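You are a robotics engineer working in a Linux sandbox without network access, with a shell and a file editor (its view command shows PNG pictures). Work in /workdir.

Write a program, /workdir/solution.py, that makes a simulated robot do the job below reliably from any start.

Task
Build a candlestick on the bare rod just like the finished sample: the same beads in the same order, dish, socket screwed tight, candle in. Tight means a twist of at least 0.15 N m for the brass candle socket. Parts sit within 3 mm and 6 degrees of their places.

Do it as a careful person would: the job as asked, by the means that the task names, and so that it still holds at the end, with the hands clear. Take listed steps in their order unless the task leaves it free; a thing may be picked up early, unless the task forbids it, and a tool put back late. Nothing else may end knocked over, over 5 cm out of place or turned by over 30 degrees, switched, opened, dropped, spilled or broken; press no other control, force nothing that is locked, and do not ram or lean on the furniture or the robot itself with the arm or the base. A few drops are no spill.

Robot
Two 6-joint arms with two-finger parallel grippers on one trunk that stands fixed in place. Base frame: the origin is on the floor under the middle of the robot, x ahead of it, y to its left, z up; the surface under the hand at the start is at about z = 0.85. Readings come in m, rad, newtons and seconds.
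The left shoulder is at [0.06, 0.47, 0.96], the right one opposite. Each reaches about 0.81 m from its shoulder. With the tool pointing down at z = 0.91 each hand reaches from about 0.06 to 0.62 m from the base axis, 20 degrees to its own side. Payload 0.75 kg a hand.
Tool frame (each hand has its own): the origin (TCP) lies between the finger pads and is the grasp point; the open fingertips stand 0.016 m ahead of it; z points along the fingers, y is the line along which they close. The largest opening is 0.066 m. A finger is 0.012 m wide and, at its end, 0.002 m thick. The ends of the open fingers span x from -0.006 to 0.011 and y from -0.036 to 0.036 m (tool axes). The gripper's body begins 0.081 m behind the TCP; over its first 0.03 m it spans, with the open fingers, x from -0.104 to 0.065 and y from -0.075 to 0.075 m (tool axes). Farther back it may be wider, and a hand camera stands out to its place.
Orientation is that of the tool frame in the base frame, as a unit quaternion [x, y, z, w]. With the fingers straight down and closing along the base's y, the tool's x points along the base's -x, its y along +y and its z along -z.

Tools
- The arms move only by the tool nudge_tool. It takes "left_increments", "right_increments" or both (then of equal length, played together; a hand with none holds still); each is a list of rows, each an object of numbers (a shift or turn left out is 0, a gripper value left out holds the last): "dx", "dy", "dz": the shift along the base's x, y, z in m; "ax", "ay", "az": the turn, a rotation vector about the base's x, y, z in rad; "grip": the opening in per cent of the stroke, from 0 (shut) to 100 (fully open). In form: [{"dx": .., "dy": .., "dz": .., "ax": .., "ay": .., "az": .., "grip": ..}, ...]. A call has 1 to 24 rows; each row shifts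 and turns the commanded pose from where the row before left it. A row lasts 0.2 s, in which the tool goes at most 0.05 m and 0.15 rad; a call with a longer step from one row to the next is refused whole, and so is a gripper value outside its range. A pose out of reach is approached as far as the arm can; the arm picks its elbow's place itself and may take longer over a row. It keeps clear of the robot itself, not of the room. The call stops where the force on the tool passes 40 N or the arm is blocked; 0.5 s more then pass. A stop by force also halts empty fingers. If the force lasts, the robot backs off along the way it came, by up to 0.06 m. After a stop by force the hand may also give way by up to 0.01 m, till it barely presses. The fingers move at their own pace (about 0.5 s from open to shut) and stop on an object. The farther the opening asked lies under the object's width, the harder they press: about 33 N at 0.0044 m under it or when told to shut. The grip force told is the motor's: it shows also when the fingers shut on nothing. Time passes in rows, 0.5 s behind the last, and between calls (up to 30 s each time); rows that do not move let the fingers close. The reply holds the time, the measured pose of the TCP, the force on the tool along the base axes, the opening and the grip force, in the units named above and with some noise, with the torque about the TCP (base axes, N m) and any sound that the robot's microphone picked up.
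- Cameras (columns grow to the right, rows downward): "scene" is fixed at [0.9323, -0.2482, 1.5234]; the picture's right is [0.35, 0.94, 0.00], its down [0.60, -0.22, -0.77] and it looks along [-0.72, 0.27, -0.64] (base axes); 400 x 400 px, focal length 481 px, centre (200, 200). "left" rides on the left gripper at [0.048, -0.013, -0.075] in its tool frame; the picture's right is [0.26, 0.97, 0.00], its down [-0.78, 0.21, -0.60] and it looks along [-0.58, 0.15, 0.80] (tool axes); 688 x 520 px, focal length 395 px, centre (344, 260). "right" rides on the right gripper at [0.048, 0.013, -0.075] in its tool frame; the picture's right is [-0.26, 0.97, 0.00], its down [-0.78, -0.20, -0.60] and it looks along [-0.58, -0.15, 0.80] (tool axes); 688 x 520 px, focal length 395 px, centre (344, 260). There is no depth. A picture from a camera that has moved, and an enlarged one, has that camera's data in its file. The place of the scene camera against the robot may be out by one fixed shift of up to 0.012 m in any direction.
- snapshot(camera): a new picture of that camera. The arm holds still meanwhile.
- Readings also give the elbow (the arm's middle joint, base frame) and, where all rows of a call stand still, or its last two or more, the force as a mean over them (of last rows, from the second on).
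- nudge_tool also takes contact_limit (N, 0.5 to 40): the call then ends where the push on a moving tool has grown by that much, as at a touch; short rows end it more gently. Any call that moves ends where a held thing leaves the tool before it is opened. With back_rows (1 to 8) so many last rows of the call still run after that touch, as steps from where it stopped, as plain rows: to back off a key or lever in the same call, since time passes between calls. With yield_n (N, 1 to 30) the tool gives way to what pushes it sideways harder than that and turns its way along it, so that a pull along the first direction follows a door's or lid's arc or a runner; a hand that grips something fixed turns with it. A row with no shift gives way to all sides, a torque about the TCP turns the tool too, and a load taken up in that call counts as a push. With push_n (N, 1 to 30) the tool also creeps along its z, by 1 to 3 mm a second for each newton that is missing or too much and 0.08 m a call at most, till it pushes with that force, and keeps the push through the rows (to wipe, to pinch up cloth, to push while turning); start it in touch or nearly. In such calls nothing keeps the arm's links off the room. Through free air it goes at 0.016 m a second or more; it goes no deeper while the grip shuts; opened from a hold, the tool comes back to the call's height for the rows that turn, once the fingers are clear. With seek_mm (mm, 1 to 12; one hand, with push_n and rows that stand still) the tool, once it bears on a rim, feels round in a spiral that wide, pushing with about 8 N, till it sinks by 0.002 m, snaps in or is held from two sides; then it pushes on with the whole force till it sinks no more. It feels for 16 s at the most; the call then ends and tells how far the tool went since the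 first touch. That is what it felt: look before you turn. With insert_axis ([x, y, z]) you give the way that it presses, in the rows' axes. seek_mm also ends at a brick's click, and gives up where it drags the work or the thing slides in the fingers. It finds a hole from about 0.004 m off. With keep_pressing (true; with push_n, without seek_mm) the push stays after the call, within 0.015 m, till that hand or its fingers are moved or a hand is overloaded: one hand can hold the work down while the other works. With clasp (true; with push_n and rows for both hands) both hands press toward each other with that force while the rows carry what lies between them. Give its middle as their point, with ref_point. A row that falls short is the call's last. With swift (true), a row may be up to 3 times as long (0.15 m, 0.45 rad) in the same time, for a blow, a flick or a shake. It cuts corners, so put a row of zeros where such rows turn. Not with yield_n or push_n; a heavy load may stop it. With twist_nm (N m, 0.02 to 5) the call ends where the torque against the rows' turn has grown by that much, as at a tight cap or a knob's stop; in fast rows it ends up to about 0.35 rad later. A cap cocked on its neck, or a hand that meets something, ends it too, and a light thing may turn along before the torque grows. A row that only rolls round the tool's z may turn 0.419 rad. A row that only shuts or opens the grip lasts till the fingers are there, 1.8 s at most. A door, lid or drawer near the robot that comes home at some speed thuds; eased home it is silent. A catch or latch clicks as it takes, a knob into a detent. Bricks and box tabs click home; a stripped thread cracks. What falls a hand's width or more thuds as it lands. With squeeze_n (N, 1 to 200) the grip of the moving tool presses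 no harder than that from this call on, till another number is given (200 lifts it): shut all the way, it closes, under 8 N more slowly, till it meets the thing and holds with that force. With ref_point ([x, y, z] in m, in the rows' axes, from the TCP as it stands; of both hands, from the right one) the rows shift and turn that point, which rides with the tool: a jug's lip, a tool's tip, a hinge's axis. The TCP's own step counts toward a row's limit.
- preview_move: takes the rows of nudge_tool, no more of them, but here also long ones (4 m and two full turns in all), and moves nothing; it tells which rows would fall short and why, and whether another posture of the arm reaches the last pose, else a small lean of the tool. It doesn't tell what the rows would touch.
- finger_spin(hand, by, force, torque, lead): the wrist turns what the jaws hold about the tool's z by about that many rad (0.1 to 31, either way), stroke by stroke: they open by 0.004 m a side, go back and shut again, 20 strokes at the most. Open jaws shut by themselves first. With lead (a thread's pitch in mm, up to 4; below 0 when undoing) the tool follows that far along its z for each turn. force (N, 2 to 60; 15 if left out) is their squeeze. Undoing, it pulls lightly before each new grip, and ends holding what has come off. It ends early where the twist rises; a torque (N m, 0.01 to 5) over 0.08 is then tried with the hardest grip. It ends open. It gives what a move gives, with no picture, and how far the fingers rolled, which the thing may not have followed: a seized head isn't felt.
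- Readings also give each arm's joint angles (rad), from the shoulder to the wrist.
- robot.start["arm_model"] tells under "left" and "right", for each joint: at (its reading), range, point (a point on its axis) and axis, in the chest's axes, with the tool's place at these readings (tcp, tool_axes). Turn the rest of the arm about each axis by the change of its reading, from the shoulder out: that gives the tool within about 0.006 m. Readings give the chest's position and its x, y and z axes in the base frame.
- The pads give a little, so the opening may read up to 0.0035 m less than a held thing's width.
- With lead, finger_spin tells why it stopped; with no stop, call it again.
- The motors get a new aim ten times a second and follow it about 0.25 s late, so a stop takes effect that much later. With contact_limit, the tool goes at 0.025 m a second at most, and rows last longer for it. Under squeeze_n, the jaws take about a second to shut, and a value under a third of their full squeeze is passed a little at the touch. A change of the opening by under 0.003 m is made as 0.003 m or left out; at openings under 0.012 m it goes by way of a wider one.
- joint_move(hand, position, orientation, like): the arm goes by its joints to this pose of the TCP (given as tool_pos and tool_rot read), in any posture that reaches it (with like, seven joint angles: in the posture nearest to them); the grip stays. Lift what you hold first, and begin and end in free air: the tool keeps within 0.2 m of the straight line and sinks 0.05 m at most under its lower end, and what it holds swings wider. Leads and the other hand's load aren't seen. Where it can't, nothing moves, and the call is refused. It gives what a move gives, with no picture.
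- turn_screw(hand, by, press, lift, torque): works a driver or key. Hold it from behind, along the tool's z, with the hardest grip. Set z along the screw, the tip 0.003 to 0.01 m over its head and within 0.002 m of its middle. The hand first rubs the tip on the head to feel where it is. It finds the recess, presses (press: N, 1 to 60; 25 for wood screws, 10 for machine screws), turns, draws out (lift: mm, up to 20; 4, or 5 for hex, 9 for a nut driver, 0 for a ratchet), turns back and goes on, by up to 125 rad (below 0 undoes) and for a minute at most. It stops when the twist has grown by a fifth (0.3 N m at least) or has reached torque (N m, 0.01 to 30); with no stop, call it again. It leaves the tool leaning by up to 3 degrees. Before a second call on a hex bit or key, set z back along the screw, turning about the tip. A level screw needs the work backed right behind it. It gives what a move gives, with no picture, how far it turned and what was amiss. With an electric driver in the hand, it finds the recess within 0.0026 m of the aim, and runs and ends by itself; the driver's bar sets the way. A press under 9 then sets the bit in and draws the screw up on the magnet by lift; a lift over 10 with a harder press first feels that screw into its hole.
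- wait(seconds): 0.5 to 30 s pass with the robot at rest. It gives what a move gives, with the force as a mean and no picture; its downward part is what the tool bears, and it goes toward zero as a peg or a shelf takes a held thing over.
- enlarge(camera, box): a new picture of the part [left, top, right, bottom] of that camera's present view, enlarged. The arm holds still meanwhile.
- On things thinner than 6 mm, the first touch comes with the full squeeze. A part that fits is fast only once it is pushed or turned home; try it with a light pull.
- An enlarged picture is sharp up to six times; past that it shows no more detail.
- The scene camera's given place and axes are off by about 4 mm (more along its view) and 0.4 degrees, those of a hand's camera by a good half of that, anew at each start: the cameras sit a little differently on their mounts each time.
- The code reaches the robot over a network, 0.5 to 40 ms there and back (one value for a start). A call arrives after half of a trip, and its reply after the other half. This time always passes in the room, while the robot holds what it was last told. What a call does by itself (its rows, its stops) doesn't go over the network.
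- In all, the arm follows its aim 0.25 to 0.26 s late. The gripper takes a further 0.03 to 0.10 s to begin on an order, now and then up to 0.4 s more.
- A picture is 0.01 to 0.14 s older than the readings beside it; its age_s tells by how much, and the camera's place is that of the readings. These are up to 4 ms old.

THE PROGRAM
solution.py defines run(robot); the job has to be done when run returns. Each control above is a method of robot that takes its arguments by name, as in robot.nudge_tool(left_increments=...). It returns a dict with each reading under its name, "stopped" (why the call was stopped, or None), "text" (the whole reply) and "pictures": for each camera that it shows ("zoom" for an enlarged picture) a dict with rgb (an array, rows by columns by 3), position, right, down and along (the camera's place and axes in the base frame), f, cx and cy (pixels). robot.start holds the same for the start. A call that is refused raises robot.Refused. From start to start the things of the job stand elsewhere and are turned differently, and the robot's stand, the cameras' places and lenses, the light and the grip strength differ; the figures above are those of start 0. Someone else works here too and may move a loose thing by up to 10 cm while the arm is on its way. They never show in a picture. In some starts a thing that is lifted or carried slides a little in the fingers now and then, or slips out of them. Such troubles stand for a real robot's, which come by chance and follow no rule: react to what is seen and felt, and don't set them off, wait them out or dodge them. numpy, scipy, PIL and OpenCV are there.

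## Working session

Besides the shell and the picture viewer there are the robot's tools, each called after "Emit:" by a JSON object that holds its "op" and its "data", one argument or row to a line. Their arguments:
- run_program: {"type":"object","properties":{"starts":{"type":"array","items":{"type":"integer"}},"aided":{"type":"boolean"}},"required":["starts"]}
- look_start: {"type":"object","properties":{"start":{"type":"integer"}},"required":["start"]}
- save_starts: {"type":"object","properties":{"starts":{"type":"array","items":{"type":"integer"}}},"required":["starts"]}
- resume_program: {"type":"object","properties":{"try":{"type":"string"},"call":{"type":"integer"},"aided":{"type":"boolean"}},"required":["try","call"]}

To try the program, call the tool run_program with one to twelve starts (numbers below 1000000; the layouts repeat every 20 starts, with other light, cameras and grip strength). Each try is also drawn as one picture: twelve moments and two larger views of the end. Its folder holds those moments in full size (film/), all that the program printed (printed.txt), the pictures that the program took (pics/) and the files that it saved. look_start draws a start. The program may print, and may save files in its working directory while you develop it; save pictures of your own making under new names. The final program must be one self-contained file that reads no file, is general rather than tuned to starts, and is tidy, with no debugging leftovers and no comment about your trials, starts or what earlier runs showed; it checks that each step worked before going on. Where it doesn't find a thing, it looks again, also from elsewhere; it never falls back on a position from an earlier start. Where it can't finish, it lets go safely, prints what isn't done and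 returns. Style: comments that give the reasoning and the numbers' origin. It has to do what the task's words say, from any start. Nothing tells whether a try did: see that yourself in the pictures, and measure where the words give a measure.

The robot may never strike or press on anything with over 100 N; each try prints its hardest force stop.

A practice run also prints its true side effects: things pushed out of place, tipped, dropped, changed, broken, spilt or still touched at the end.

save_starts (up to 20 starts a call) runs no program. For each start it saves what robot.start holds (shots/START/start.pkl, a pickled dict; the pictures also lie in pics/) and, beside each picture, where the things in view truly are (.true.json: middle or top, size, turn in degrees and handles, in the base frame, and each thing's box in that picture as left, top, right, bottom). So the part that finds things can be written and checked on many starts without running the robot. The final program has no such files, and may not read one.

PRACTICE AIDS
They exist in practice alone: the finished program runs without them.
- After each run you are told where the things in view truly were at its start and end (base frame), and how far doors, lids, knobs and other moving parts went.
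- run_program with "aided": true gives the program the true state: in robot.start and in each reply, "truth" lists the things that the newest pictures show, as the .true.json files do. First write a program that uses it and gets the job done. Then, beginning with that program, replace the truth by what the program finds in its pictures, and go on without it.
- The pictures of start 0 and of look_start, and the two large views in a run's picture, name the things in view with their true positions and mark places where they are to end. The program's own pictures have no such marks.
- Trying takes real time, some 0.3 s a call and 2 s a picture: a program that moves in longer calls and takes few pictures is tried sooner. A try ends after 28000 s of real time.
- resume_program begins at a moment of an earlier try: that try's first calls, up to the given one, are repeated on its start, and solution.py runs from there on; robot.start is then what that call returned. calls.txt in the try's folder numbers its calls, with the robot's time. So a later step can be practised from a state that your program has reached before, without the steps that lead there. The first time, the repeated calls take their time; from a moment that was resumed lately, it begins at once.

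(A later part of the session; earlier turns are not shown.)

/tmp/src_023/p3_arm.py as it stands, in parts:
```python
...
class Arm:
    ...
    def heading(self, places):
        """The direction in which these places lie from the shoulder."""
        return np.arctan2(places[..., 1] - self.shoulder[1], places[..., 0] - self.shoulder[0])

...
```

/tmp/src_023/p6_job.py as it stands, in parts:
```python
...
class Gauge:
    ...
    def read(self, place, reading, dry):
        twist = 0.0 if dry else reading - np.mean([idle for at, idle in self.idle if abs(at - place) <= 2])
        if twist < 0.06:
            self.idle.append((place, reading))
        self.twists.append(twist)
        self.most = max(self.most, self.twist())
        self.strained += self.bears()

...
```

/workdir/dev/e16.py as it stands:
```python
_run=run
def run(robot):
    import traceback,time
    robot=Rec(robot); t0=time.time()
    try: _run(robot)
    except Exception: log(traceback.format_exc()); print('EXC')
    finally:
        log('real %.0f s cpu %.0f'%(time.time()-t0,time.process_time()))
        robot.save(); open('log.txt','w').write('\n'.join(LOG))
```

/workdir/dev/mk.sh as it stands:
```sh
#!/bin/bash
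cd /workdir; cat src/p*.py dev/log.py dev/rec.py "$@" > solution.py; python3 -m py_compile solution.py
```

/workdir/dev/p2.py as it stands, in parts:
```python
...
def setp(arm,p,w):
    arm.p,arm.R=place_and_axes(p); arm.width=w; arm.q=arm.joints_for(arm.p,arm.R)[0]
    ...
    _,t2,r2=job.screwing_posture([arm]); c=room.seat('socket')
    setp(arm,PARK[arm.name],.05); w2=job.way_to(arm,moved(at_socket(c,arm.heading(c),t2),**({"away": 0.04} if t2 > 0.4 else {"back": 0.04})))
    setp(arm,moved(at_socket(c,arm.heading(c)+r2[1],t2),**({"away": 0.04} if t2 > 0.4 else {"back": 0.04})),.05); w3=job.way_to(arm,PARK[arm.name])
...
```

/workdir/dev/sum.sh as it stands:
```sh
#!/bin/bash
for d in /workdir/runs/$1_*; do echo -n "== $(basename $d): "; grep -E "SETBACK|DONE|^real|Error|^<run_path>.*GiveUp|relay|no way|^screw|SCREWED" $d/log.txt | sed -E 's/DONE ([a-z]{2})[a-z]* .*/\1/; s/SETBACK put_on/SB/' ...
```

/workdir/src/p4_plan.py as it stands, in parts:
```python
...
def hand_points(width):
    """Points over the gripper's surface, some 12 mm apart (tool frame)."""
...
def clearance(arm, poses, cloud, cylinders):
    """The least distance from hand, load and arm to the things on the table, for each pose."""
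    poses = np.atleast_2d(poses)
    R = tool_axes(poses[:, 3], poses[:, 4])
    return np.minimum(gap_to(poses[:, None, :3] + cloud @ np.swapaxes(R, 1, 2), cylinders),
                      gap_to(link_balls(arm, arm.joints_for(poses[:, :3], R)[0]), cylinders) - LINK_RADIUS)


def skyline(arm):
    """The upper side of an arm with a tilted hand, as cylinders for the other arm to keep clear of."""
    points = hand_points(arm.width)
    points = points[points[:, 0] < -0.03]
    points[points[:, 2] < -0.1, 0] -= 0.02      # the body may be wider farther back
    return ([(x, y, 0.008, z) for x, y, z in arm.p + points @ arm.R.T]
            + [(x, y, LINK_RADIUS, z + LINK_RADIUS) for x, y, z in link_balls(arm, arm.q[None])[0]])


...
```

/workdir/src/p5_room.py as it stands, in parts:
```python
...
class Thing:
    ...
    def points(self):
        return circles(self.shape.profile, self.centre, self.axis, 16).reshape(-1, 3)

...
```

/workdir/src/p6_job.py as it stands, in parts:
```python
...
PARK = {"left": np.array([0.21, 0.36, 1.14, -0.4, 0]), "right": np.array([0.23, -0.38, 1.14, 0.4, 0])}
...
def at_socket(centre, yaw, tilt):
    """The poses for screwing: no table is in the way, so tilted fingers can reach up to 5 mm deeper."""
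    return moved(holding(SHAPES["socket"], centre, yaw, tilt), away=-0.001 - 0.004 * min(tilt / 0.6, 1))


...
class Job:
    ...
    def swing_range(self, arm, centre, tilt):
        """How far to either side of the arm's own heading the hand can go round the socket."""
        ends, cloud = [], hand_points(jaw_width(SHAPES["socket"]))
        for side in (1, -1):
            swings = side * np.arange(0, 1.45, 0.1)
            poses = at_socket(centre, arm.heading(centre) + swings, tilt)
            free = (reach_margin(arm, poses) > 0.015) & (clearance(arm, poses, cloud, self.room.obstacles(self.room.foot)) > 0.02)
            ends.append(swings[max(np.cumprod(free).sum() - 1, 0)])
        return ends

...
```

View /workdir/dev/m.png

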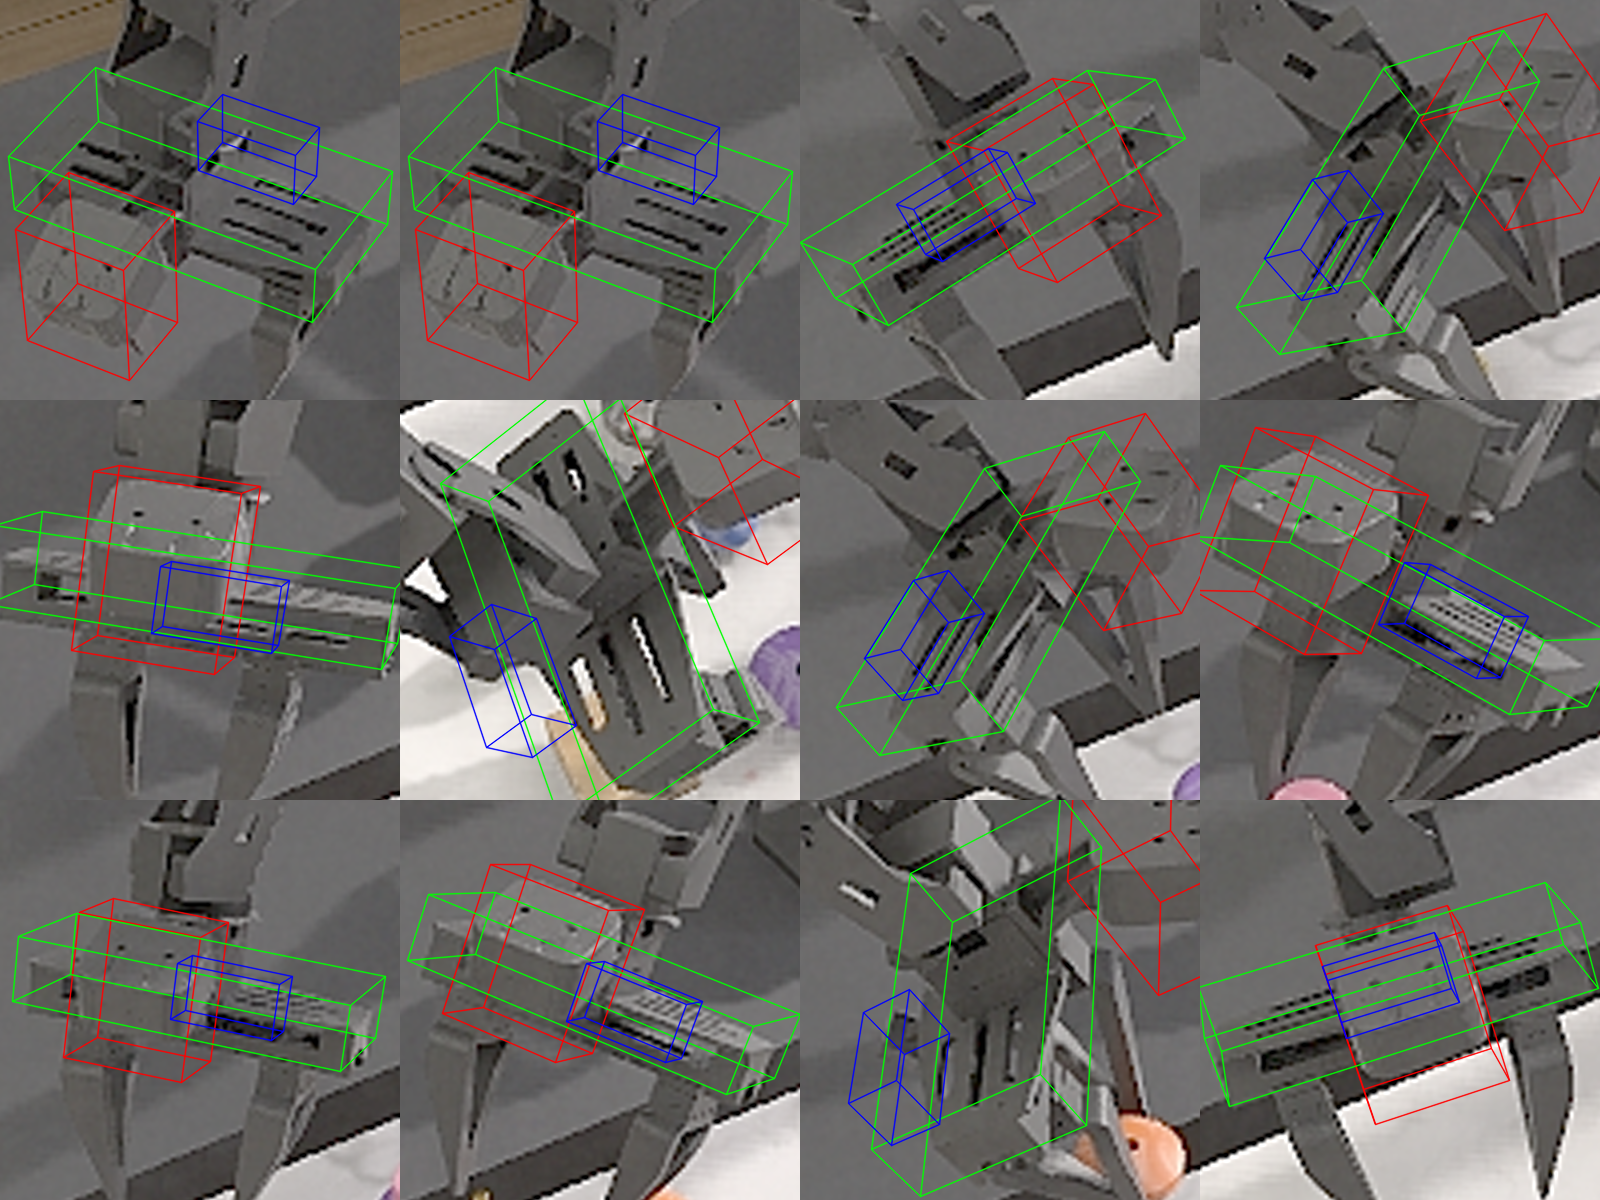

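```bash
cd /workdir; python3 - <<'E'
s=open('src/p4_plan.py').read()
s=s.replace('''    points = points[points[:, 0] < -0.03]
    points[points[:, 2] < -0.1, 0] -= 0.02      # the body may be wider farther back
    return ([(x, y, 0.008, z) for x, y, z in arm.p + points @ arm.R.T]''','''    return ([(x, y, 0.008, z) for x, y, z in arm.p + points[points[:, 0] < -0.03] @ arm.R.T]''')
open('src/p4_plan.py','w').write(s)
s=open('dev/p2.py').read()
s=s.replace("    setp(arm,PARK[arm.name],.05)","    sw=np.arange(-1.4,1.45,.2); print('     ',(clearance(arm,at_socket(c,arm.heading(c)+sw,t2),hand_points(.048),skyline(o))*1e3).round())\n    setp(arm,PARK[arm.name],.05)")
open('dev/p2.py','w').write(s)
E
python3 dev/p2.py | cut -c1-90 | head -20; dev/mk.sh dev/e16.py
```

```text
      [35. 32. 31. 29. 27. 27. 26. 26. 27. 30. 31. 34. 37. 41. 46.]
0 left 0.30 [ 1.2 -1.2] -> 0.30 [ 1.2 -1.2] steady 1.37 swing -0.65 [ 1.41  0.55  1.71 -1.
      [40. 36. 33. 31. 29. 27. 26. 26. 25. 25. 28. 29. 31. 35. 39.]
1 left 0.00 [ 1.4 -1.4] -> 0.00 [ 1.4 -1.4] steady 1.37 swing -0.65 [ 1.44  0.63  1.57 -1.
      [35. 32. 31. 28. 27. 27. 26. 26. 28. 30. 32. 34. 37. 41. 46.]
2 left 0.30 [ 1.4 -1.4] -> 0.30 [ 1.4 -1.4] steady 1.37 swing -0.65 [ 1.4   0.58  1.65 -1.
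      [35. 35. 36. 35. 35. 33. 32. 30. 28. 26. 26. 27. 27. 29. 31.]
3 right 0.45 [ 1.1 -1.1] -> 0.45 [ 1.1 -1.1] steady 1.37 swing 0.64 [-1.25  0.8   1.26  1.
      [38. 34. 31. 29. 27. 25. 25. 26. 26. 27. 30. 31. 33. 37. 41.]
4 right 0.00 [ 1.4 -1.4] -> 0.00 [ 1.4 -1.4] steady 1.37 swing 0.65 [-1.47  0.53  1.74  1.
      [22. 21. 21. 21. 24. 28. 30. 28. 27. 25. 26. 27. 29. 31. 32.]
5 right 0.60 [ 1.1 -1.1] -> 0.60 [ 1.1 -1.1] steady 1.37 swing 0.65 [-1.31  0.59  1.63  1.
      [31. 30. 28. 26. 25. 26. 28. 30. 30. 27. 21. 21. 22. 21. 21.]
6 left 0.60 [ 1.3 -1.3] -> 0.60 [ 1.3 -1.3] steady 1.37 swing -0.64 [ 1.26  0.8   1.25 -1.
      [22. 21. 21. 21. 23. 28. 30. 29. 27. 25. 26. 27. 29. 31. 32.]
7 right 0.60 [ 1.3 -1.3] -> 0.60 [ 1.3 -1.3] steady 1.37 swing 0.65 [-1.31  0.67  1.5   1.
      [22. 21. 21. 21. 24. 28. 30. 28. 27. 25. 26. 27. 29. 31. 32.]
8 right 0.60 [ 1.2 -1.2] -> 0.60 [ 1.2 -1.2] steady 1.37 swing 0.65 [-1.31  0.64  1.55  1.
      [30. 31. 33. 37. 41. 46. 42. 38. 34. 31. 30. 27. 26. 26. 25.]
9 left 0.00 [ 1.4 -1.4] -> 0.00 [ 1.4 -1.4] steady 1.37 swing 0.65 [ 0.83  0.66  1.51  1.2
```

```bash
cd /workdir; sed -i 's/self.room.obstacles(self.room.foot)) > 0.02)/self.room.obstacles(self.room.foot)) > 0.015)/' src/p6_job.py; grep -n "self.room.foot)) > 0.015" src/p6_job.py | cut -c1-60; dev/mk.sh dev/e16.py
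```

```text
532:            free = (reach_margin(arm, poses) > 0.015) & 
```

Emit:
{"op": "run_program", "data": {
  "starts": [4,18,1,6,3,9],
  "aided": true
}}

```text
start 4: the program ran to its end; ended at 1016 s after 803 calls; force stops 0; side effects: none; picture: runs/024_start4/film.png
truly, at the start (base frame, m): candlestick foot middle [0.32, -0.03, 0.939], turned -97.0 degrees; teal cone bead middle [0.312, -0.348, 0.86], turned -11.0 degrees; yellow ball bead middle [0.274, 0.245, 0.863], turned 101.0 degrees; purple ring bead middle [0.471, -0.152, 0.857], turned -83.0 degrees; pink drum bead middle [0.379, 0.116, 0.861], turned 168.0 degrees; black disc bead middle [0.279, -0.136, 0.856], turned -93.0 degrees; orange spindle bead middle [0.292, 0.091, 0.86], turned -97.0 degrees; green ball bead middle [0.267, -0.213, 0.863], turned -6.0 degrees; grey drip dish middle [0.446, 0.101, 0.854], turned -4.0 degrees; cream candle middle [0.295, -0.274, 0.89], turned -43.0 degrees; brass candle socket middle [0.405, -0.297, 0.865], turned 151.0 degrees; blue ball bead middle [0.356, -0.13, 0.863], turned -90.0 degrees; finished sample candlestick middle [0.404, 0.215, 0.98], turned -75.0 degrees; red ring bead middle [0.452, -0.02, 0.857], turned -90.0 degrees; candle block middle [0.438, -0.22, 0.862], turned -90.0 degrees; clean paper cup middle [0.55, -0.05, 0.892], turned -80.0 degrees
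truly, at the end (base frame, m): candlestick foot middle [0.323, -0.03, 0.939], turned -97.0 degrees; teal cone bead middle [0.323, -0.029, 0.884], turned 6.0 degrees; yellow ball bead middle [0.323, -0.03, 0.907], turned 59.0 degrees; purple ring bead middle [0.323, -0.03, 0.927], turned -78.0 degrees; pink drum bead middle [0.323, -0.03, 0.945], turned 95.0 degrees; black disc bead middle [0.323, -0.029, 0.962], turned -39.0 degrees; orange spindle bead middle [0.323, -0.03, 0.978], turned -73.0 degrees; green ball bead middle [0.323, -0.03, 1.001], turned 44.0 degrees; grey drip dish middle [0.323, -0.03, 1.018], turned -72.0 degrees; cream candle middle [0.323, -0.029, 1.07], turned -59.0 degrees; brass candle socket middle [0.323, -0.03, 1.033], turned 104.0 degrees; finished sample candlestick middle [0.404, 0.215, 0.98], turned -75.0 degrees; candle block middle [0.438, -0.22, 0.862], turned -90.0 degrees; blue ball bead middle [0.356, -0.13, 0.863], turned -90.0 degrees; scale tare button middle [0.544, -0.285, 0.869], slid to -0.0 (shut 0.0, open 0.002); clean paper cup middle [0.54, 0.235, 0.892], turned -95.0 degrees
truly, parts that move: scale tare button slides from 0 (shut) to 2 (open) mm: -0 at the start, -0 to -0 on the way, -0 at the end
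Not confirmed: the socket may not be tight: only 0.13 N m are sure.

start 18: the program ran to its end; ended at 1140 s after 923 calls; force stops 0; side effects: none; picture: runs/024_start18/film.png
truly, at the start (base frame, m): candlestick foot middle [0.395, -0.02, 0.939], turned -90.0 degrees; teal cone bead middle [0.353, -0.244, 0.86], turned 18.0 degrees; yellow ball bead middle [0.31, -0.012, 0.863], turned -113.0 degrees; purple ring bead middle [0.48, -0.126, 0.857], turned 170.0 degrees; pink drum bead middle [0.314, 0.169, 0.861], turned 22.0 degrees; black disc bead middle [0.346, -0.118, 0.856], turned -105.0 degrees; orange spindle bead middle [0.379, 0.092, 0.86], turned 43.0 degrees; green ball bead middle [0.459, -0.299, 0.863], turned -41.0 degrees; grey drip dish middle [0.482, 0.108, 0.855], turned -94.0 degrees; cream candle middle [0.387, -0.317, 0.89], turned 171.0 degrees; brass candle socket middle [0.42, -0.212, 0.865], turned 38.0 degrees; blue ball bead middle [0.406, -0.13, 0.863], turned -90.0 degrees; finished sample candlestick middle [0.444, 0.211, 0.98], turned -82.0 degrees; red ring bead middle [0.502, -0.02, 0.857], turned -90.0 degrees; candle block middle [0.488, -0.22, 0.862], turned -90.0 degrees; clean paper cup middle [0.6, -0.05, 0.892], turned -80.0 degrees
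truly, at the end (base frame, m): candlestick foot middle [0.395, -0.05, 0.939], turned -125.0 degrees; teal cone bead middle [0.395, -0.05, 0.884], turned 58.0 degrees; yellow ball bead middle [0.395, -0.049, 0.907], turned 177.0 degrees; purple ring bead middle [0.395, -0.049, 0.927], turned 171.0 degrees; pink drum bead middle [0.395, -0.049, 0.945], turned -63.0 degrees; black disc bead middle [0.395, -0.049, 0.962], turned -94.0 degrees; orange spindle bead middle [0.396, -0.05, 0.978], turned -63.0 degrees; green ball bead middle [0.395, -0.049, 1.001], turned -97.0 degrees; grey drip dish middle [0.395, -0.05, 1.018], turned -160.0 degrees; cream candle middle [0.395, -0.05, 1.07], turned -128.0 degrees; brass candle socket middle [0.395, -0.05, 1.033], turned 28.0 degrees; finished sample candlestick middle [0.444, 0.211, 0.98], turned -82.0 degrees; candle block middle [0.488, -0.22, 0.862], turned -90.0 degrees; blue ball bead middle [0.406, -0.13, 0.863], turned -90.0 degrees
truly, parts that move: scale tare button slides from 0 (shut) to 2 (open) mm: -0 at the start, -0 to -0 on the way, -0 at the end
Not confirmed: the socket may not be tight: only 0.15 N m are sure.

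start 1: the program ran to its end; ended at 989 s after 812 calls; force stops 0; side effects: none; picture: runs/024_start1/film.png
truly, at the start (base frame, m): candlestick foot middle [0.335, 0.068, 0.939], turned -91.0 degrees; teal cone bead middle [0.429, -0.205, 0.86], turned -75.0 degrees; yellow ball bead middle [0.258, 0.221, 0.863], turned 102.0 degrees; purple ring bead middle [0.44, -0.031, 0.857], turned -84.0 degrees; pink drum bead middle [0.295, 0.29, 0.861], turned 147.0 degrees; black disc bead middle [0.288, -0.03, 0.856], turned -90.0 degrees; orange spindle bead middle [0.325, 0.162, 0.86], turned -95.0 degrees; green ball bead middle [0.378, -0.103, 0.863], turned -4.0 degrees; grey drip dish middle [0.433, 0.18, 0.855], turned -115.0 degrees; cream candle middle [0.282, -0.189, 0.89], turned 110.0 degrees; brass candle socket middle [0.332, -0.234, 0.865], turned 13.0 degrees; blue ball bead middle [0.356, -0.03, 0.863], turned -90.0 degrees; finished sample candlestick middle [0.419, 0.311, 0.98], turned -76.0 degrees; candle block middle [0.438, -0.12, 0.862], turned -90.0 degrees; red ring bead middle [0.452, 0.08, 0.857], turned -90.0 degrees; clean paper cup middle [0.55, 0.05, 0.892], turned -80.0 degrees
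truly, at the end (base frame, m): candlestick foot middle [0.34, 0.067, 0.939], turned -96.0 degrees; teal cone bead middle [0.34, 0.067, 0.884], turned -97.0 degrees; yellow ball bead middle [0.339, 0.067, 0.907], turned 75.0 degrees; purple ring bead middle [0.339, 0.067, 0.927], turned -102.0 degrees; pink drum bead middle [0.34, 0.067, 0.945], turned 62.0 degrees; black disc bead middle [0.34, 0.067, 0.962], turned -62.0 degrees; orange spindle bead middle [0.34, 0.067, 0.978], turned -73.0 degrees; green ball bead middle [0.339, 0.067, 1.001], turned 36.0 degrees; grey drip dish middle [0.339, 0.067, 1.018], turned -175.0 degrees; cream candle middle [0.34, 0.067, 1.07], turned 124.0 degrees; brass candle socket middle [0.34, 0.067, 1.033], turned -58.0 degrees; finished sample candlestick middle [0.419, 0.311, 0.98], turned -76.0 degrees; clean paper cup middle [0.54, 0.335, 0.892], turned -95.0 degrees; clean paper cup middle [0.55, 0.24, 0.892], turned -40.0 degrees; candle block middle [0.438, -0.12, 0.862], turned -90.0 degrees
truly, parts that move: scale tare button slides from 0 (shut) to 2 (open) mm: -0 at the start, -0 to -0 on the way, -0 at the end

start 6: the program ran to its end; ended at 852 s after 679 calls; force stops 0; side effects: none; picture: runs/024_start6/film.png
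truly, at the start (base frame, m): candlestick foot middle [0.445, 0.08, 0.939], turned -90.0 degrees; teal cone bead middle [0.427, -0.1, 0.86], turned 12.0 degrees; yellow ball bead middle [0.359, 0.053, 0.863], turned -134.0 degrees; purple ring bead middle [0.376, 0.204, 0.857], turned -1.0 degrees; pink drum bead middle [0.407, 0.274, 0.861], turned -7.0 degrees; black disc bead middle [0.397, -0.026, 0.856], turned -91.0 degrees; orange spindle bead middle [0.448, 0.189, 0.86], turned -75.0 degrees; green ball bead middle [0.544, -0.25, 0.863], turned -71.0 degrees; grey drip dish middle [0.534, 0.193, 0.855], turned -89.0 degrees; cream candle middle [0.398, -0.217, 0.89], turned 15.0 degrees; brass candle socket middle [0.428, -0.162, 0.865], turned 29.0 degrees; blue ball bead middle [0.456, -0.03, 0.863], turned -90.0 degrees; finished sample candlestick middle [0.509, 0.31, 0.98], turned -77.0 degrees; candle block middle [0.538, -0.12, 0.862], turned -90.0 degrees; red ring bead middle [0.552, 0.08, 0.857], turned -90.0 degrees; clean paper cup middle [0.64, 0.145, 0.892], turned -125.0 degrees
truly, at the end (base frame, m): candlestick foot middle [0.442, 0.082, 0.939], turned -89.0 degrees; teal cone bead middle [0.442, 0.082, 0.884], turned 26.0 degrees; yellow ball bead middle [0.442, 0.082, 0.907], turned -142.0 degrees; purple ring bead middle [0.443, 0.082, 0.927], turned -30.0 degrees; pink drum bead middle [0.442, 0.081, 0.945], turned -48.0 degrees; black disc bead middle [0.442, 0.082, 0.962], turned -105.0 degrees; orange spindle bead middle [0.442, 0.082, 0.978], turned -119.0 degrees; green ball bead middle [0.442, 0.082, 1.001], turned -75.0 degrees; grey drip dish middle [0.441, 0.082, 1.018], turned -121.0 degrees; cream candle middle [0.398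, -0.217, 0.89], turned 15.0 degrees; brass candle socket middle [0.442, 0.082, 1.033], turned 17.0 degrees; finished sample candlestick middle [0.509, 0.31, 0.98], turned -77.0 degrees
truly, parts that move: scale tare button slides from 0 (shut) to 2 (open) mm: -0 at the start, -0 to -0 on the way, -0 at the end
Stopped: can't multiply sequence by non-int of type 'numpy.bool'. Not done: candle.

start 3: the program ran to its end; ended at 1030 s after 815 calls; force stops 0; side effects: none; picture: runs/024_start3/film.png
truly, at the start (base frame, m): candlestick foot middle [0.447, -0.078, 0.939], turned -95.0 degrees; teal cone bead middle [0.366, -0.271, 0.86], turned -92.0 degrees; yellow ball bead middle [0.405, 0.023, 0.863], turned -86.0 degrees; purple ring bead middle [0.546, -0.136, 0.857], turned -89.0 degrees; pink drum bead middle [0.383, 0.195, 0.861], turned -56.0 degrees; black disc bead middle [0.363, -0.181, 0.856], turned -87.0 degrees; orange spindle bead middle [0.382, 0.104, 0.86], turned 94.0 degrees; green ball bead middle [0.475, -0.38, 0.863], turned 102.0 degrees; grey drip dish middle [0.488, 0.035, 0.855], turned -103.0 degrees; cream candle middle [0.452, -0.246, 0.89], turned -72.0 degrees; brass candle socket middle [0.543, -0.413, 0.865], turned -52.0 degrees; blue ball bead middle [0.456, -0.18, 0.863], turned -90.0 degrees; finished sample candlestick middle [0.498, 0.14, 0.98], turned -87.0 degrees; candle block middle [0.538, -0.27, 0.862], turned -90.0 degrees; red ring bead middle [0.552, -0.07, 0.857], turned -90.0 degrees; clean paper cup middle [0.65, -0.1, 0.892], turned -80.0 degrees
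truly, at the end (base frame, m): candlestick foot middle [0.446, -0.093, 0.939], turned -112.0 degrees; teal cone bead middle [0.446, -0.093, 0.884], turned -125.0 degrees; yellow ball bead middle [0.446, -0.093, 0.907], turned -71.0 degrees; purple ring bead middle [0.446, -0.093, 0.927], turned -121.0 degrees; pink drum bead middle [0.447, -0.093, 0.945], turned -60.0 degrees; black disc bead middle [0.446, -0.094, 0.962], turned -60.0 degrees; orange spindle bead middle [0.446, -0.094, 0.978], turned 61.0 degrees; green ball bead middle [0.446, -0.094, 1.001], turned 74.0 degrees; grey drip dish middle [0.447, -0.094, 1.018], turned -23.0 degrees; cream candle middle [0.447, -0.093, 1.07], turned -92.0 degrees; brass candle socket middle [0.446, -0.093, 1.033], turned -116.0 degrees; blue ball bead middle [0.456, -0.18, 0.863], turned -90.0 degrees; candle block middle [0.538, -0.27, 0.862], turned -90.0 degrees; finished sample candlestick middle [0.498, 0.14, 0.98], turned -87.0 degrees
truly, parts that move: scale tare button slides from 0 (shut) to 2 (open) mm: -0 at the start, -0 to -0 on the way, -0 at the end

start 9: the program ran to its end; ended at 929 s after 752 calls; force stops 0; side effects: none; picture: runs/024_start9/film.png
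truly, at the start (base frame, m): candlestick foot middle [0.303, 0.098, 0.939], turned 9.0 degrees; teal cone bead middle [0.36, -0.174, 0.86], turned -18.0 degrees; yellow ball bead middle [0.298, 0.207, 0.863], turned -8.0 degrees; purple ring bead middle [0.421, -0.015, 0.857], turned -65.0 degrees; pink drum bead middle [0.29, 0.326, 0.861], turned 28.0 degrees; black disc bead middle [0.278, -0.003, 0.856], turned -86.0 degrees; orange spindle bead middle [0.361, 0.201, 0.86], turned -97.0 degrees; green ball bead middle [0.278, -0.139, 0.863], turned -131.0 degrees; grey drip dish middle [0.438, 0.2, 0.855], turned -93.0 degrees; cream candle middle [0.277, -0.277, 0.89], turned 55.0 degrees; brass candle socket middle [0.334, -0.105, 0.865], turned -121.0 degrees; finished sample candlestick middle [0.405, 0.301, 0.98], turned -86.0 degrees; steel plate middle [0.583, -0.453, 0.864], turned -90.0 degrees; steel plate middle [0.583, -0.452, 0.86], turned -90.0 degrees; clean paper cup middle [0.54, 0.335, 0.892], turned -95.0 degrees; clean paper cup middle [0.55, 0.24, 0.892], turned -40.0 degrees
truly, at the end (base frame, m): candlestick foot middle [0.302, 0.101, 0.939], turned 10.0 degrees; teal cone bead middle [0.302, 0.101, 0.884], turned -55.0 degrees; yellow ball bead middle [0.301, 0.102, 0.907], turned -34.0 degrees; purple ring bead middle [0.301, 0.101, 0.927], turned -14.0 degrees; pink drum bead middle [0.302, 0.102, 0.945], turned -13.0 degrees; black disc bead middle [0.301, 0.101, 0.962], turned -51.0 degrees; orange spindle bead middle [0.301, 0.102, 0.978], turned -138.0 degrees; green ball bead middle [0.301, 0.102, 1.001], turned -134.0 degrees; grey drip dish middle [0.302, 0.102, 1.018], turned 167.0 degrees; cream candle middle [0.302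, 0.102, 1.07], turned 46.0 degrees; brass candle socket middle [0.302, 0.101, 1.033], turned 165.0 degrees; finished sample candlestick middle [0.405, 0.301, 0.98], turned -86.0 degrees; clean paper cup middle [0.54, 0.335, 0.892], turned -95.0 degrees; candle block middle [0.438, -0.12, 0.862], turned -90.0 degrees; clean paper cup middle [0.55, 0.24, 0.892], turned -40.0 degrees
truly, parts that move: scale tare button slides from 0 (shut) to 2 (open) mm: -0 at the start, -0 to -0 on the way, -0 at the end
```

```bash
cd /workdir; dev/sum.sh 024; python3 dev/t1.py 024; for s in 4 18 1 6 3 9; do grep -A6 '^steady' runs/024_start$s/log.txt | cut -c1-150 | head -6; grep steadier runs/024_start$s/log.txt; done; sed -n '/^screw/,/SCREWED/p' runs/024_start4/log.txt | cut -c1-150 | grep -v "socket sup" | tail -48
```

```text
== 024_start1: te;ye;pu;pi;bl;or;gr;di;screw left tilt 0.00 1.4 -1.4;SCREWED proofs 0 most 0.157 strained 8 level 0.0;so;ca;real 2424 s cpu 24;

== 024_start18: te;ye;pu;pi;bl;SB ('orange',) stopped in row 11 (left hand): the held thing left the tool; the commanded pose is now the measured one 260;or;gr;SB ('dish',) stopped in row 10 (left hand): the held thing left the tool; the commanded pose is now the measured one 342;di;screw right tilt 0.45 1.0 -1.0;SB ('socket',) stopped in row 2 (right hand): the held thing left the tool; the commanded pose is now the measured one 765;screw right tilt 0.30 1.2 -1.2;SCREWED proofs 0 most 0.146 strained 9 level 0.0;so;ca;real 2861 s cpu 25;

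Not confirmed: the socket may not be tight: only 0.15 N m are sure.
== 024_start3: te;ye;pu;pi;bl;or;gr;di;screw right tilt 0.45 1.1 -1.1;SB ('socket',) stopped in row 2 (right hand): the held thing left the tool; the commanded pose is now the measured one 701;screw right tilt 0.45 1.3 -1.3;SCREWED proofs 2 most 0.176 strained 5 level 0.0;so;ca;real 2371 s cpu 25;

== 024_start4: te;ye;pu;pi;bl;or;gr;di;screw right tilt 0.00 1.4 -1.4;SCREWED proofs 0 most 0.128 strained 8 level 0.0;so;ca;real 2448 s cpu 22;

Not confirmed: the socket may not be tight: only 0.13 N m are sure.
== 024_start6: te;ye;pu;pi;bl;or;gr;di;screw left tilt 0.60 1.3 -1.3;SCREWED proofs 2 most 0.181 strained 7 level 0.0;so;    self.relay(kind);  File "solution.py", line 1713, in relay;TypeError: can't multiply sequence by non-int of type 'numpy.bool';real 1982 s cpu 22;

Stopped: can't multiply sequence by non-int of type 'numpy.bool'. Not done: candle.
== 024_start9: te;ye;pu;pi;bl;or;gr;di;SB ('socket',) it isn't where it was 348;screw left tilt 0.00 1.4 -1.4;SCREWED proofs 2 most 0.179 strained 8 level 0.0;so;ca;real 2123 s cpu 22;

steady left merit 1.37 swing 0.65
  stands seen 0.79 sup 0.84 [-0.   0.5  0. ]
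   foot sup 0.96 seen 0.82 [0.1 1.3 0.2] [-151.    51.   175.5  136.1   75.9 -192. ]
   touch [ 1.4 -1.4  1.1] [-0.7  3.9  2.4]
   pressed [ 1.5 -1.5  0.6] [-2.   2.1 25.3]
    [ -41.2   21.7 -164.3] Fz 25 T -0.07 w 30.8 [0.32, -0.029, 1.039] -98.0 0 159.0
   steadier [276.1  -9.5 886.5] [-2.   2.1 25.3]
steady left merit 1.37 swing 0.65
   foot sup 0.99 seen 0.72 [1.3 0.4 0.8] [-133.7   55.1  168.6  126.3   73.5 -187.6]
   touch [ 0.1 -0.4  2. ] [-2.9  4.7  3.7]
   pressed [-0.3 -0.4  1.1] [ 0.  0. 22.]
    [ -45.6   17.2 -163.8] Fz 22 T 0.10 w 31.3 [0.395, -0.02, 1.039] -90.0 0 121.0
screw right tilt 0.45 1.0 -1.0
   steadier [350.6 -29.7 887.5] [ 0.9 -0.7 24. ]
steady right merit 1.37 swing -0.65
  stands seen 0.80 sup 0.73 [ 0.6 -0.  -0.1]
  find foot [417.2 313.1 862. ] merit 0.68
   foot sup 0.98 seen 0.75 [-0.1  1.5 -0. ] [ 145.8   60.9  157.  -130.7   80.   194.3]
   touch [-0.2  0.3  0.2] [-1.2 -5.5  2.6]
   pressed [0.2 0.1 0. ] [ 0.5 -1.6 23.5]
   steadier [294.2  47.3 885.9] [ 0.5 -1.6 23.5]
steady right merit 1.37 swing -0.64
   foot sup 0.97 seen 0.82 [ 0.5  0.  -0. ] [ 127.1   78.   128.  -113.6   77.2  170. ]
   touch [2.1 1.6 0.9] [-3.4 -8.1  2.4]
   pressed [2.6 1.4 0.4] [ 1.8  2.4 22.7]
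    [ -42.9  -15.7 -164.5] Fz 23 T -0.03 w 31.0 [0.445, 0.08, 1.038] -90.0 0 54.0
screw left tilt 0.60 1.3 -1.3
   steadier [401.4  62.3 886.3] [ 1.8  2.4 22.7]
steady left merit 1.37 swing 0.64
   foot sup 0.97 seen 0.70 [-0.2  0.2  0.5] [-125.6   78.4  128.5  114.6   76.9 -166.1]
   touch [ 0.5 -1.   2.3] [-3.3  3.5  2.9]
   pressed [ 0.2 -0.3  1.9] [ 1.  -0.6 20.9]
    [ -45.3   16.6 -163. ] Fz 21 T -0.15 w 30.4 [0.447, -0.078, 1.039] -95.0 0 332.0
screw right tilt 0.45 1.1 -1.1
   steadier [402.3 -76.8 887.7] [ 3.9 -7.9 21. ]
steady right merit 1.37 swing -0.65
   foot sup 0.99 seen 0.76 [-1.1  0.1  0.1] [ 150.2   63.5  156.  -124.3   73.4  181.7]
   touch [-0.6  1.   2.1] [-2.4 -1.7  3.2]
   pressed [-0.3  1.1  1.7] [ 0.1  0.4 24.7]
    [ -41.1  -25.4 -163.2] Fz 25 T 0.00 w 30.1 [0.302, 0.098, 1.039] 8.0 0 120.0
screw left tilt 0.00 1.4 -1.4
   steadier [256.5  74.7 887.6] [ 0.1  0.4 24.7]
  end [ 2.3  0.5 -3.1] Fz 8 T 0.06 w 26.9 [0.323, -0.028, 1.033] -96.0 0 66.0
  twist/Fz/tilt 1 0 2 0 2 -4 3 3 6 3 | 0 0 -0 10 0 -1 10 4 -0 0 | 0 0 0 0 0 0 0 0 0 0
  end [ 0.5  0.8 -1.5] Fz 0 T 0.07 w 26.9 [0.323, -0.028, 1.033] -96.0 0 267.0
  bears 0.169 sure 0.085 [ 0.1  0.9 -3.6] Fz 2 T 0.20 w 26.9 [0.323, -0.029, 1.033] -97.0 0 225.0
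  bears 0.188 sure 0.119 [ 0.4  1.  -3.6] Fz 2 T 0.22 w 26.6 [0.323, -0.029, 1.033] -97.0 0 217.0
  bears 0.143 sure 0.118 [ 1.   1.7 -3.4] Fz -0 T 0.17 w 26.9 [0.323, -0.029, 1.033] -97.0 0 211.0
  bears 0.194 sure 0.131 [ 1.5  1.6 -3.3] Fz 1 T 0.22 w 26.9 [0.323, -0.029, 1.033] -97.0 0 210.0
  bears 0.143 sure 0.130 [ 2.   1.5 -3.6] Fz 1 T 0.17 w 26.9 [0.323, -0.029, 1.033] -97.0 0 209.0
  bears 0.158 sure 0.131 [ 3.   1.7 -3.6] Fz 2 T 0.19 w 26.9 [0.323, -0.029, 1.033] -97.0 0 208.0
  bears 0.136 sure 0.130 [ 3.9  1.3 -4.2] Fz 6 T 0.17 w 26.9 [0.323, -0.029, 1.033] -97.0 0 208.0
  bears 0.191 sure 0.136 [ 4.1  0.7 -4.3] Fz 0 T 0.23 w 26.9 [0.323, -0.029, 1.033] -97.0 0 208.0
  bears 0.118 sure 0.132 [ 4.6  0.2 -4.7] Fz 11 T 0.16 w 26.9 [0.323, -0.029, 1.033] -97.0 0 208.0
  bears 0.108 sure 0.128 [ 5.  -0.  -5.5] Fz 9 T 0.15 w 26.9 [0.322, -0.028, 1.033] -97.0 0 208.0
  bears 0.137 sure 0.128 [ 5.   0.1 -5.6] Fz 4 T 0.18 w 26.9 [0.322, -0.027, 1.033] -97.0 1 208.0
  twist/Fz/tilt 5 7 17 19 14 19 14 16 14 19 12 11 14 | 0 -1 2 2 -0 1 1 2 6 0 11 9 4 | 0 0 0 0 0 0 0 0 0 0 0 0 1
  end [ 5.   0.1 -5.6] Fz 4 T 0.18 w 26.9 [0.322, -0.027, 1.033] -97.0 1 208.0
  bears 0.125 sure 0.041 [ 0.2  0.1 -0.4] Fz 0 T 0.16 w 26.9 [0.323, -0.029, 1.033] -96.0 0 206.0
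  bears 0.195 sure 0.111 [ 0.   0.1 -0.4] Fz -0 T 0.23 w 26.9 [0.323, -0.029, 1.033] -96.0 0 205.0
  bears 0.125 sure 0.101 [-0.1  0.6 -0.7] Fz 1 T 0.16 w 26.9 [0.323, -0.029, 1.033] -96.0 0 205.0
  bears 0.189 sure 0.121 [-0.1  0.6 -0.7] Fz 0 T 0.22 w 26.9 [0.323, -0.029, 1.033] -96.0 0 205.0
  bears 0.088 sure 0.107 [ 0.2  1.6 -0.8] Fz 8 T 0.12 w 26.9 [0.323, -0.029, 1.033] -96.0 0 205.0
  bears 0.173 sure 0.117 [ 0.5  1.6 -1.2] Fz 1 T 0.20 w 26.9 [0.323, -0.029, 1.033] -96.0 0 204.0
  bears 0.184 sure 0.125 [ 0.8  1.6 -1.8] Fz 4 T 0.21 w 26.9 [0.323, -0.029, 1.033] -96.0 0 204.0
  bears 0.143 sure 0.125 [ 1.4  1.5 -3.2] Fz 4 T 0.17 w 26.9 [0.323, -0.029, 1.033] -96.0 0 204.0
  bears 0.118 sure 0.122 [ 1.5  1.2 -3.3] Fz 1 T 0.15 w 26.6 [0.323, -0.029, 1.033] -96.0 0 204.0
  bears 0.196 sure 0.129 [ 2.   1.2 -3.3] Fz 2 T 0.23 w 26.9 [0.323, -0.029, 1.033] -96.0 0 203.0
  bears 0.121 sure 0.127 [ 2.6  0.7 -3.4] Fz 2 T 0.16 w 26.9 [0.323, -0.029, 1.033] -97.0 0 204.0
  bears 0.178 sure 0.130 [ 2.5  0.4 -3.5] Fz 3 T 0.22 w 26.9 [0.323, -0.029, 1.033] -97.0 0 204.0
  bears 0.088 sure 0.126 [ 2.2  0.  -6.6] Fz 10 T 0.13 w 26.9 [0.323, -0.029, 1.033] -97.0 0 204.0
  twist/Fz/tilt 13 20 13 19 9 17 18 14 12 20 12 18 9 | 0 -0 1 0 8 1 4 4 1 2 2 3 10 | 0 0 0 0 0 0 0 0 0 0 0 0 0
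  end [ 2.2  0.  -6.6] Fz 10 T 0.13 w 26.9 [0.323, -0.029, 1.033] -97.0 0 204.0
  bears 0.145 sure 0.061 [-0.8  1.2 -0.2] Fz 0 T 0.18 w 26.9 [0.323, -0.029, 1.033] -97.0 0 204.0
  bears 0.145 sure 0.086 [-0.5  1.9 -0.2] Fz -1 T 0.18 w 26.9 [0.323, -0.029, 1.033] -97.0 0 203.0
  bears 0.085 sure 0.077 [-0.1  1.9 -0.3] Fz -0 T 0.12 w 26.9 [0.323, -0.029, 1.033] -97.0 0 203.0
  bears 0.199 sure 0.115 [ 0.3  1.7 -0.5] Fz 3 T 0.23 w 26.9 [0.323, -0.029, 1.033] -97.0 0 203.0
  bears 0.138 sure 0.109 [ 0.5  1.5 -0.6] Fz 2 T 0.17 w 26.9 [0.323, -0.029, 1.033] -97.0 0 203.0
  bears 0.163 sure 0.118 [ 0.4  1.5 -0.7] Fz 2 T 0.19 w 26.9 [0.323, -0.029, 1.033] -97.0 0 202.0
  bears 0.174 sure 0.126 [ 0.3  1.2 -0.7] Fz -0 T 0.20 w 26.9 [0.323, -0.029, 1.033] -97.0 0 202.0
  bears 0.123 sure 0.122 [ 1.4  1.5 -0.8] Fz 6 T 0.15 w 26.9 [0.323, -0.029, 1.033] -97.0 0 202.0
  bears 0.098 sure 0.115 [ 1.4  1.2 -1.2] Fz 10 T 0.13 w 26.9 [0.323, -0.029, 1.033] -97.0 0 202.0
  bears 0.126 sure 0.114 [ 1.8  1.  -2.4] Fz 10 T 0.16 w 26.9 [0.323, -0.029, 1.033] -97.0 0 201.0
  bears 0.071 sure 0.108 [ 1.7  0.7 -2.8] Fz 2 T 0.11 w 26.9 [0.323, -0.029, 1.033] -97.0 0 201.0
  bears 0.118 sure 0.108 [ 0.5  0.4 -3. ] Fz 0 T 0.16 w 26.6 [0.323, -0.029, 1.033] -97.0 0 201.0
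  bears 0.208 sure 0.124 [ 1.1  0.5 -4.2] Fz 10 T 0.25 w 26.9 [0.323, -0.029, 1.033] -97.0 0 201.0
  twist/Fz/tilt 15 15 9 20 14 16 17 12 10 13 7 12 21 | 0 -1 -0 3 2 2 -0 6 10 10 2 0 10 | 0 0 0 0 0 0 0 0 0 0 0 0 0
  end [ 1.1  0.5 -4.2] Fz 10 T 0.25 w 26.9 [0.323, -0.029, 1.033] -97.0 0 201.0
   steadier [276.1  -9.5 886.5] [-2.   2.1 25.3]
SCREWED proofs 0 most 0.128 strained 8 level 0.0
```

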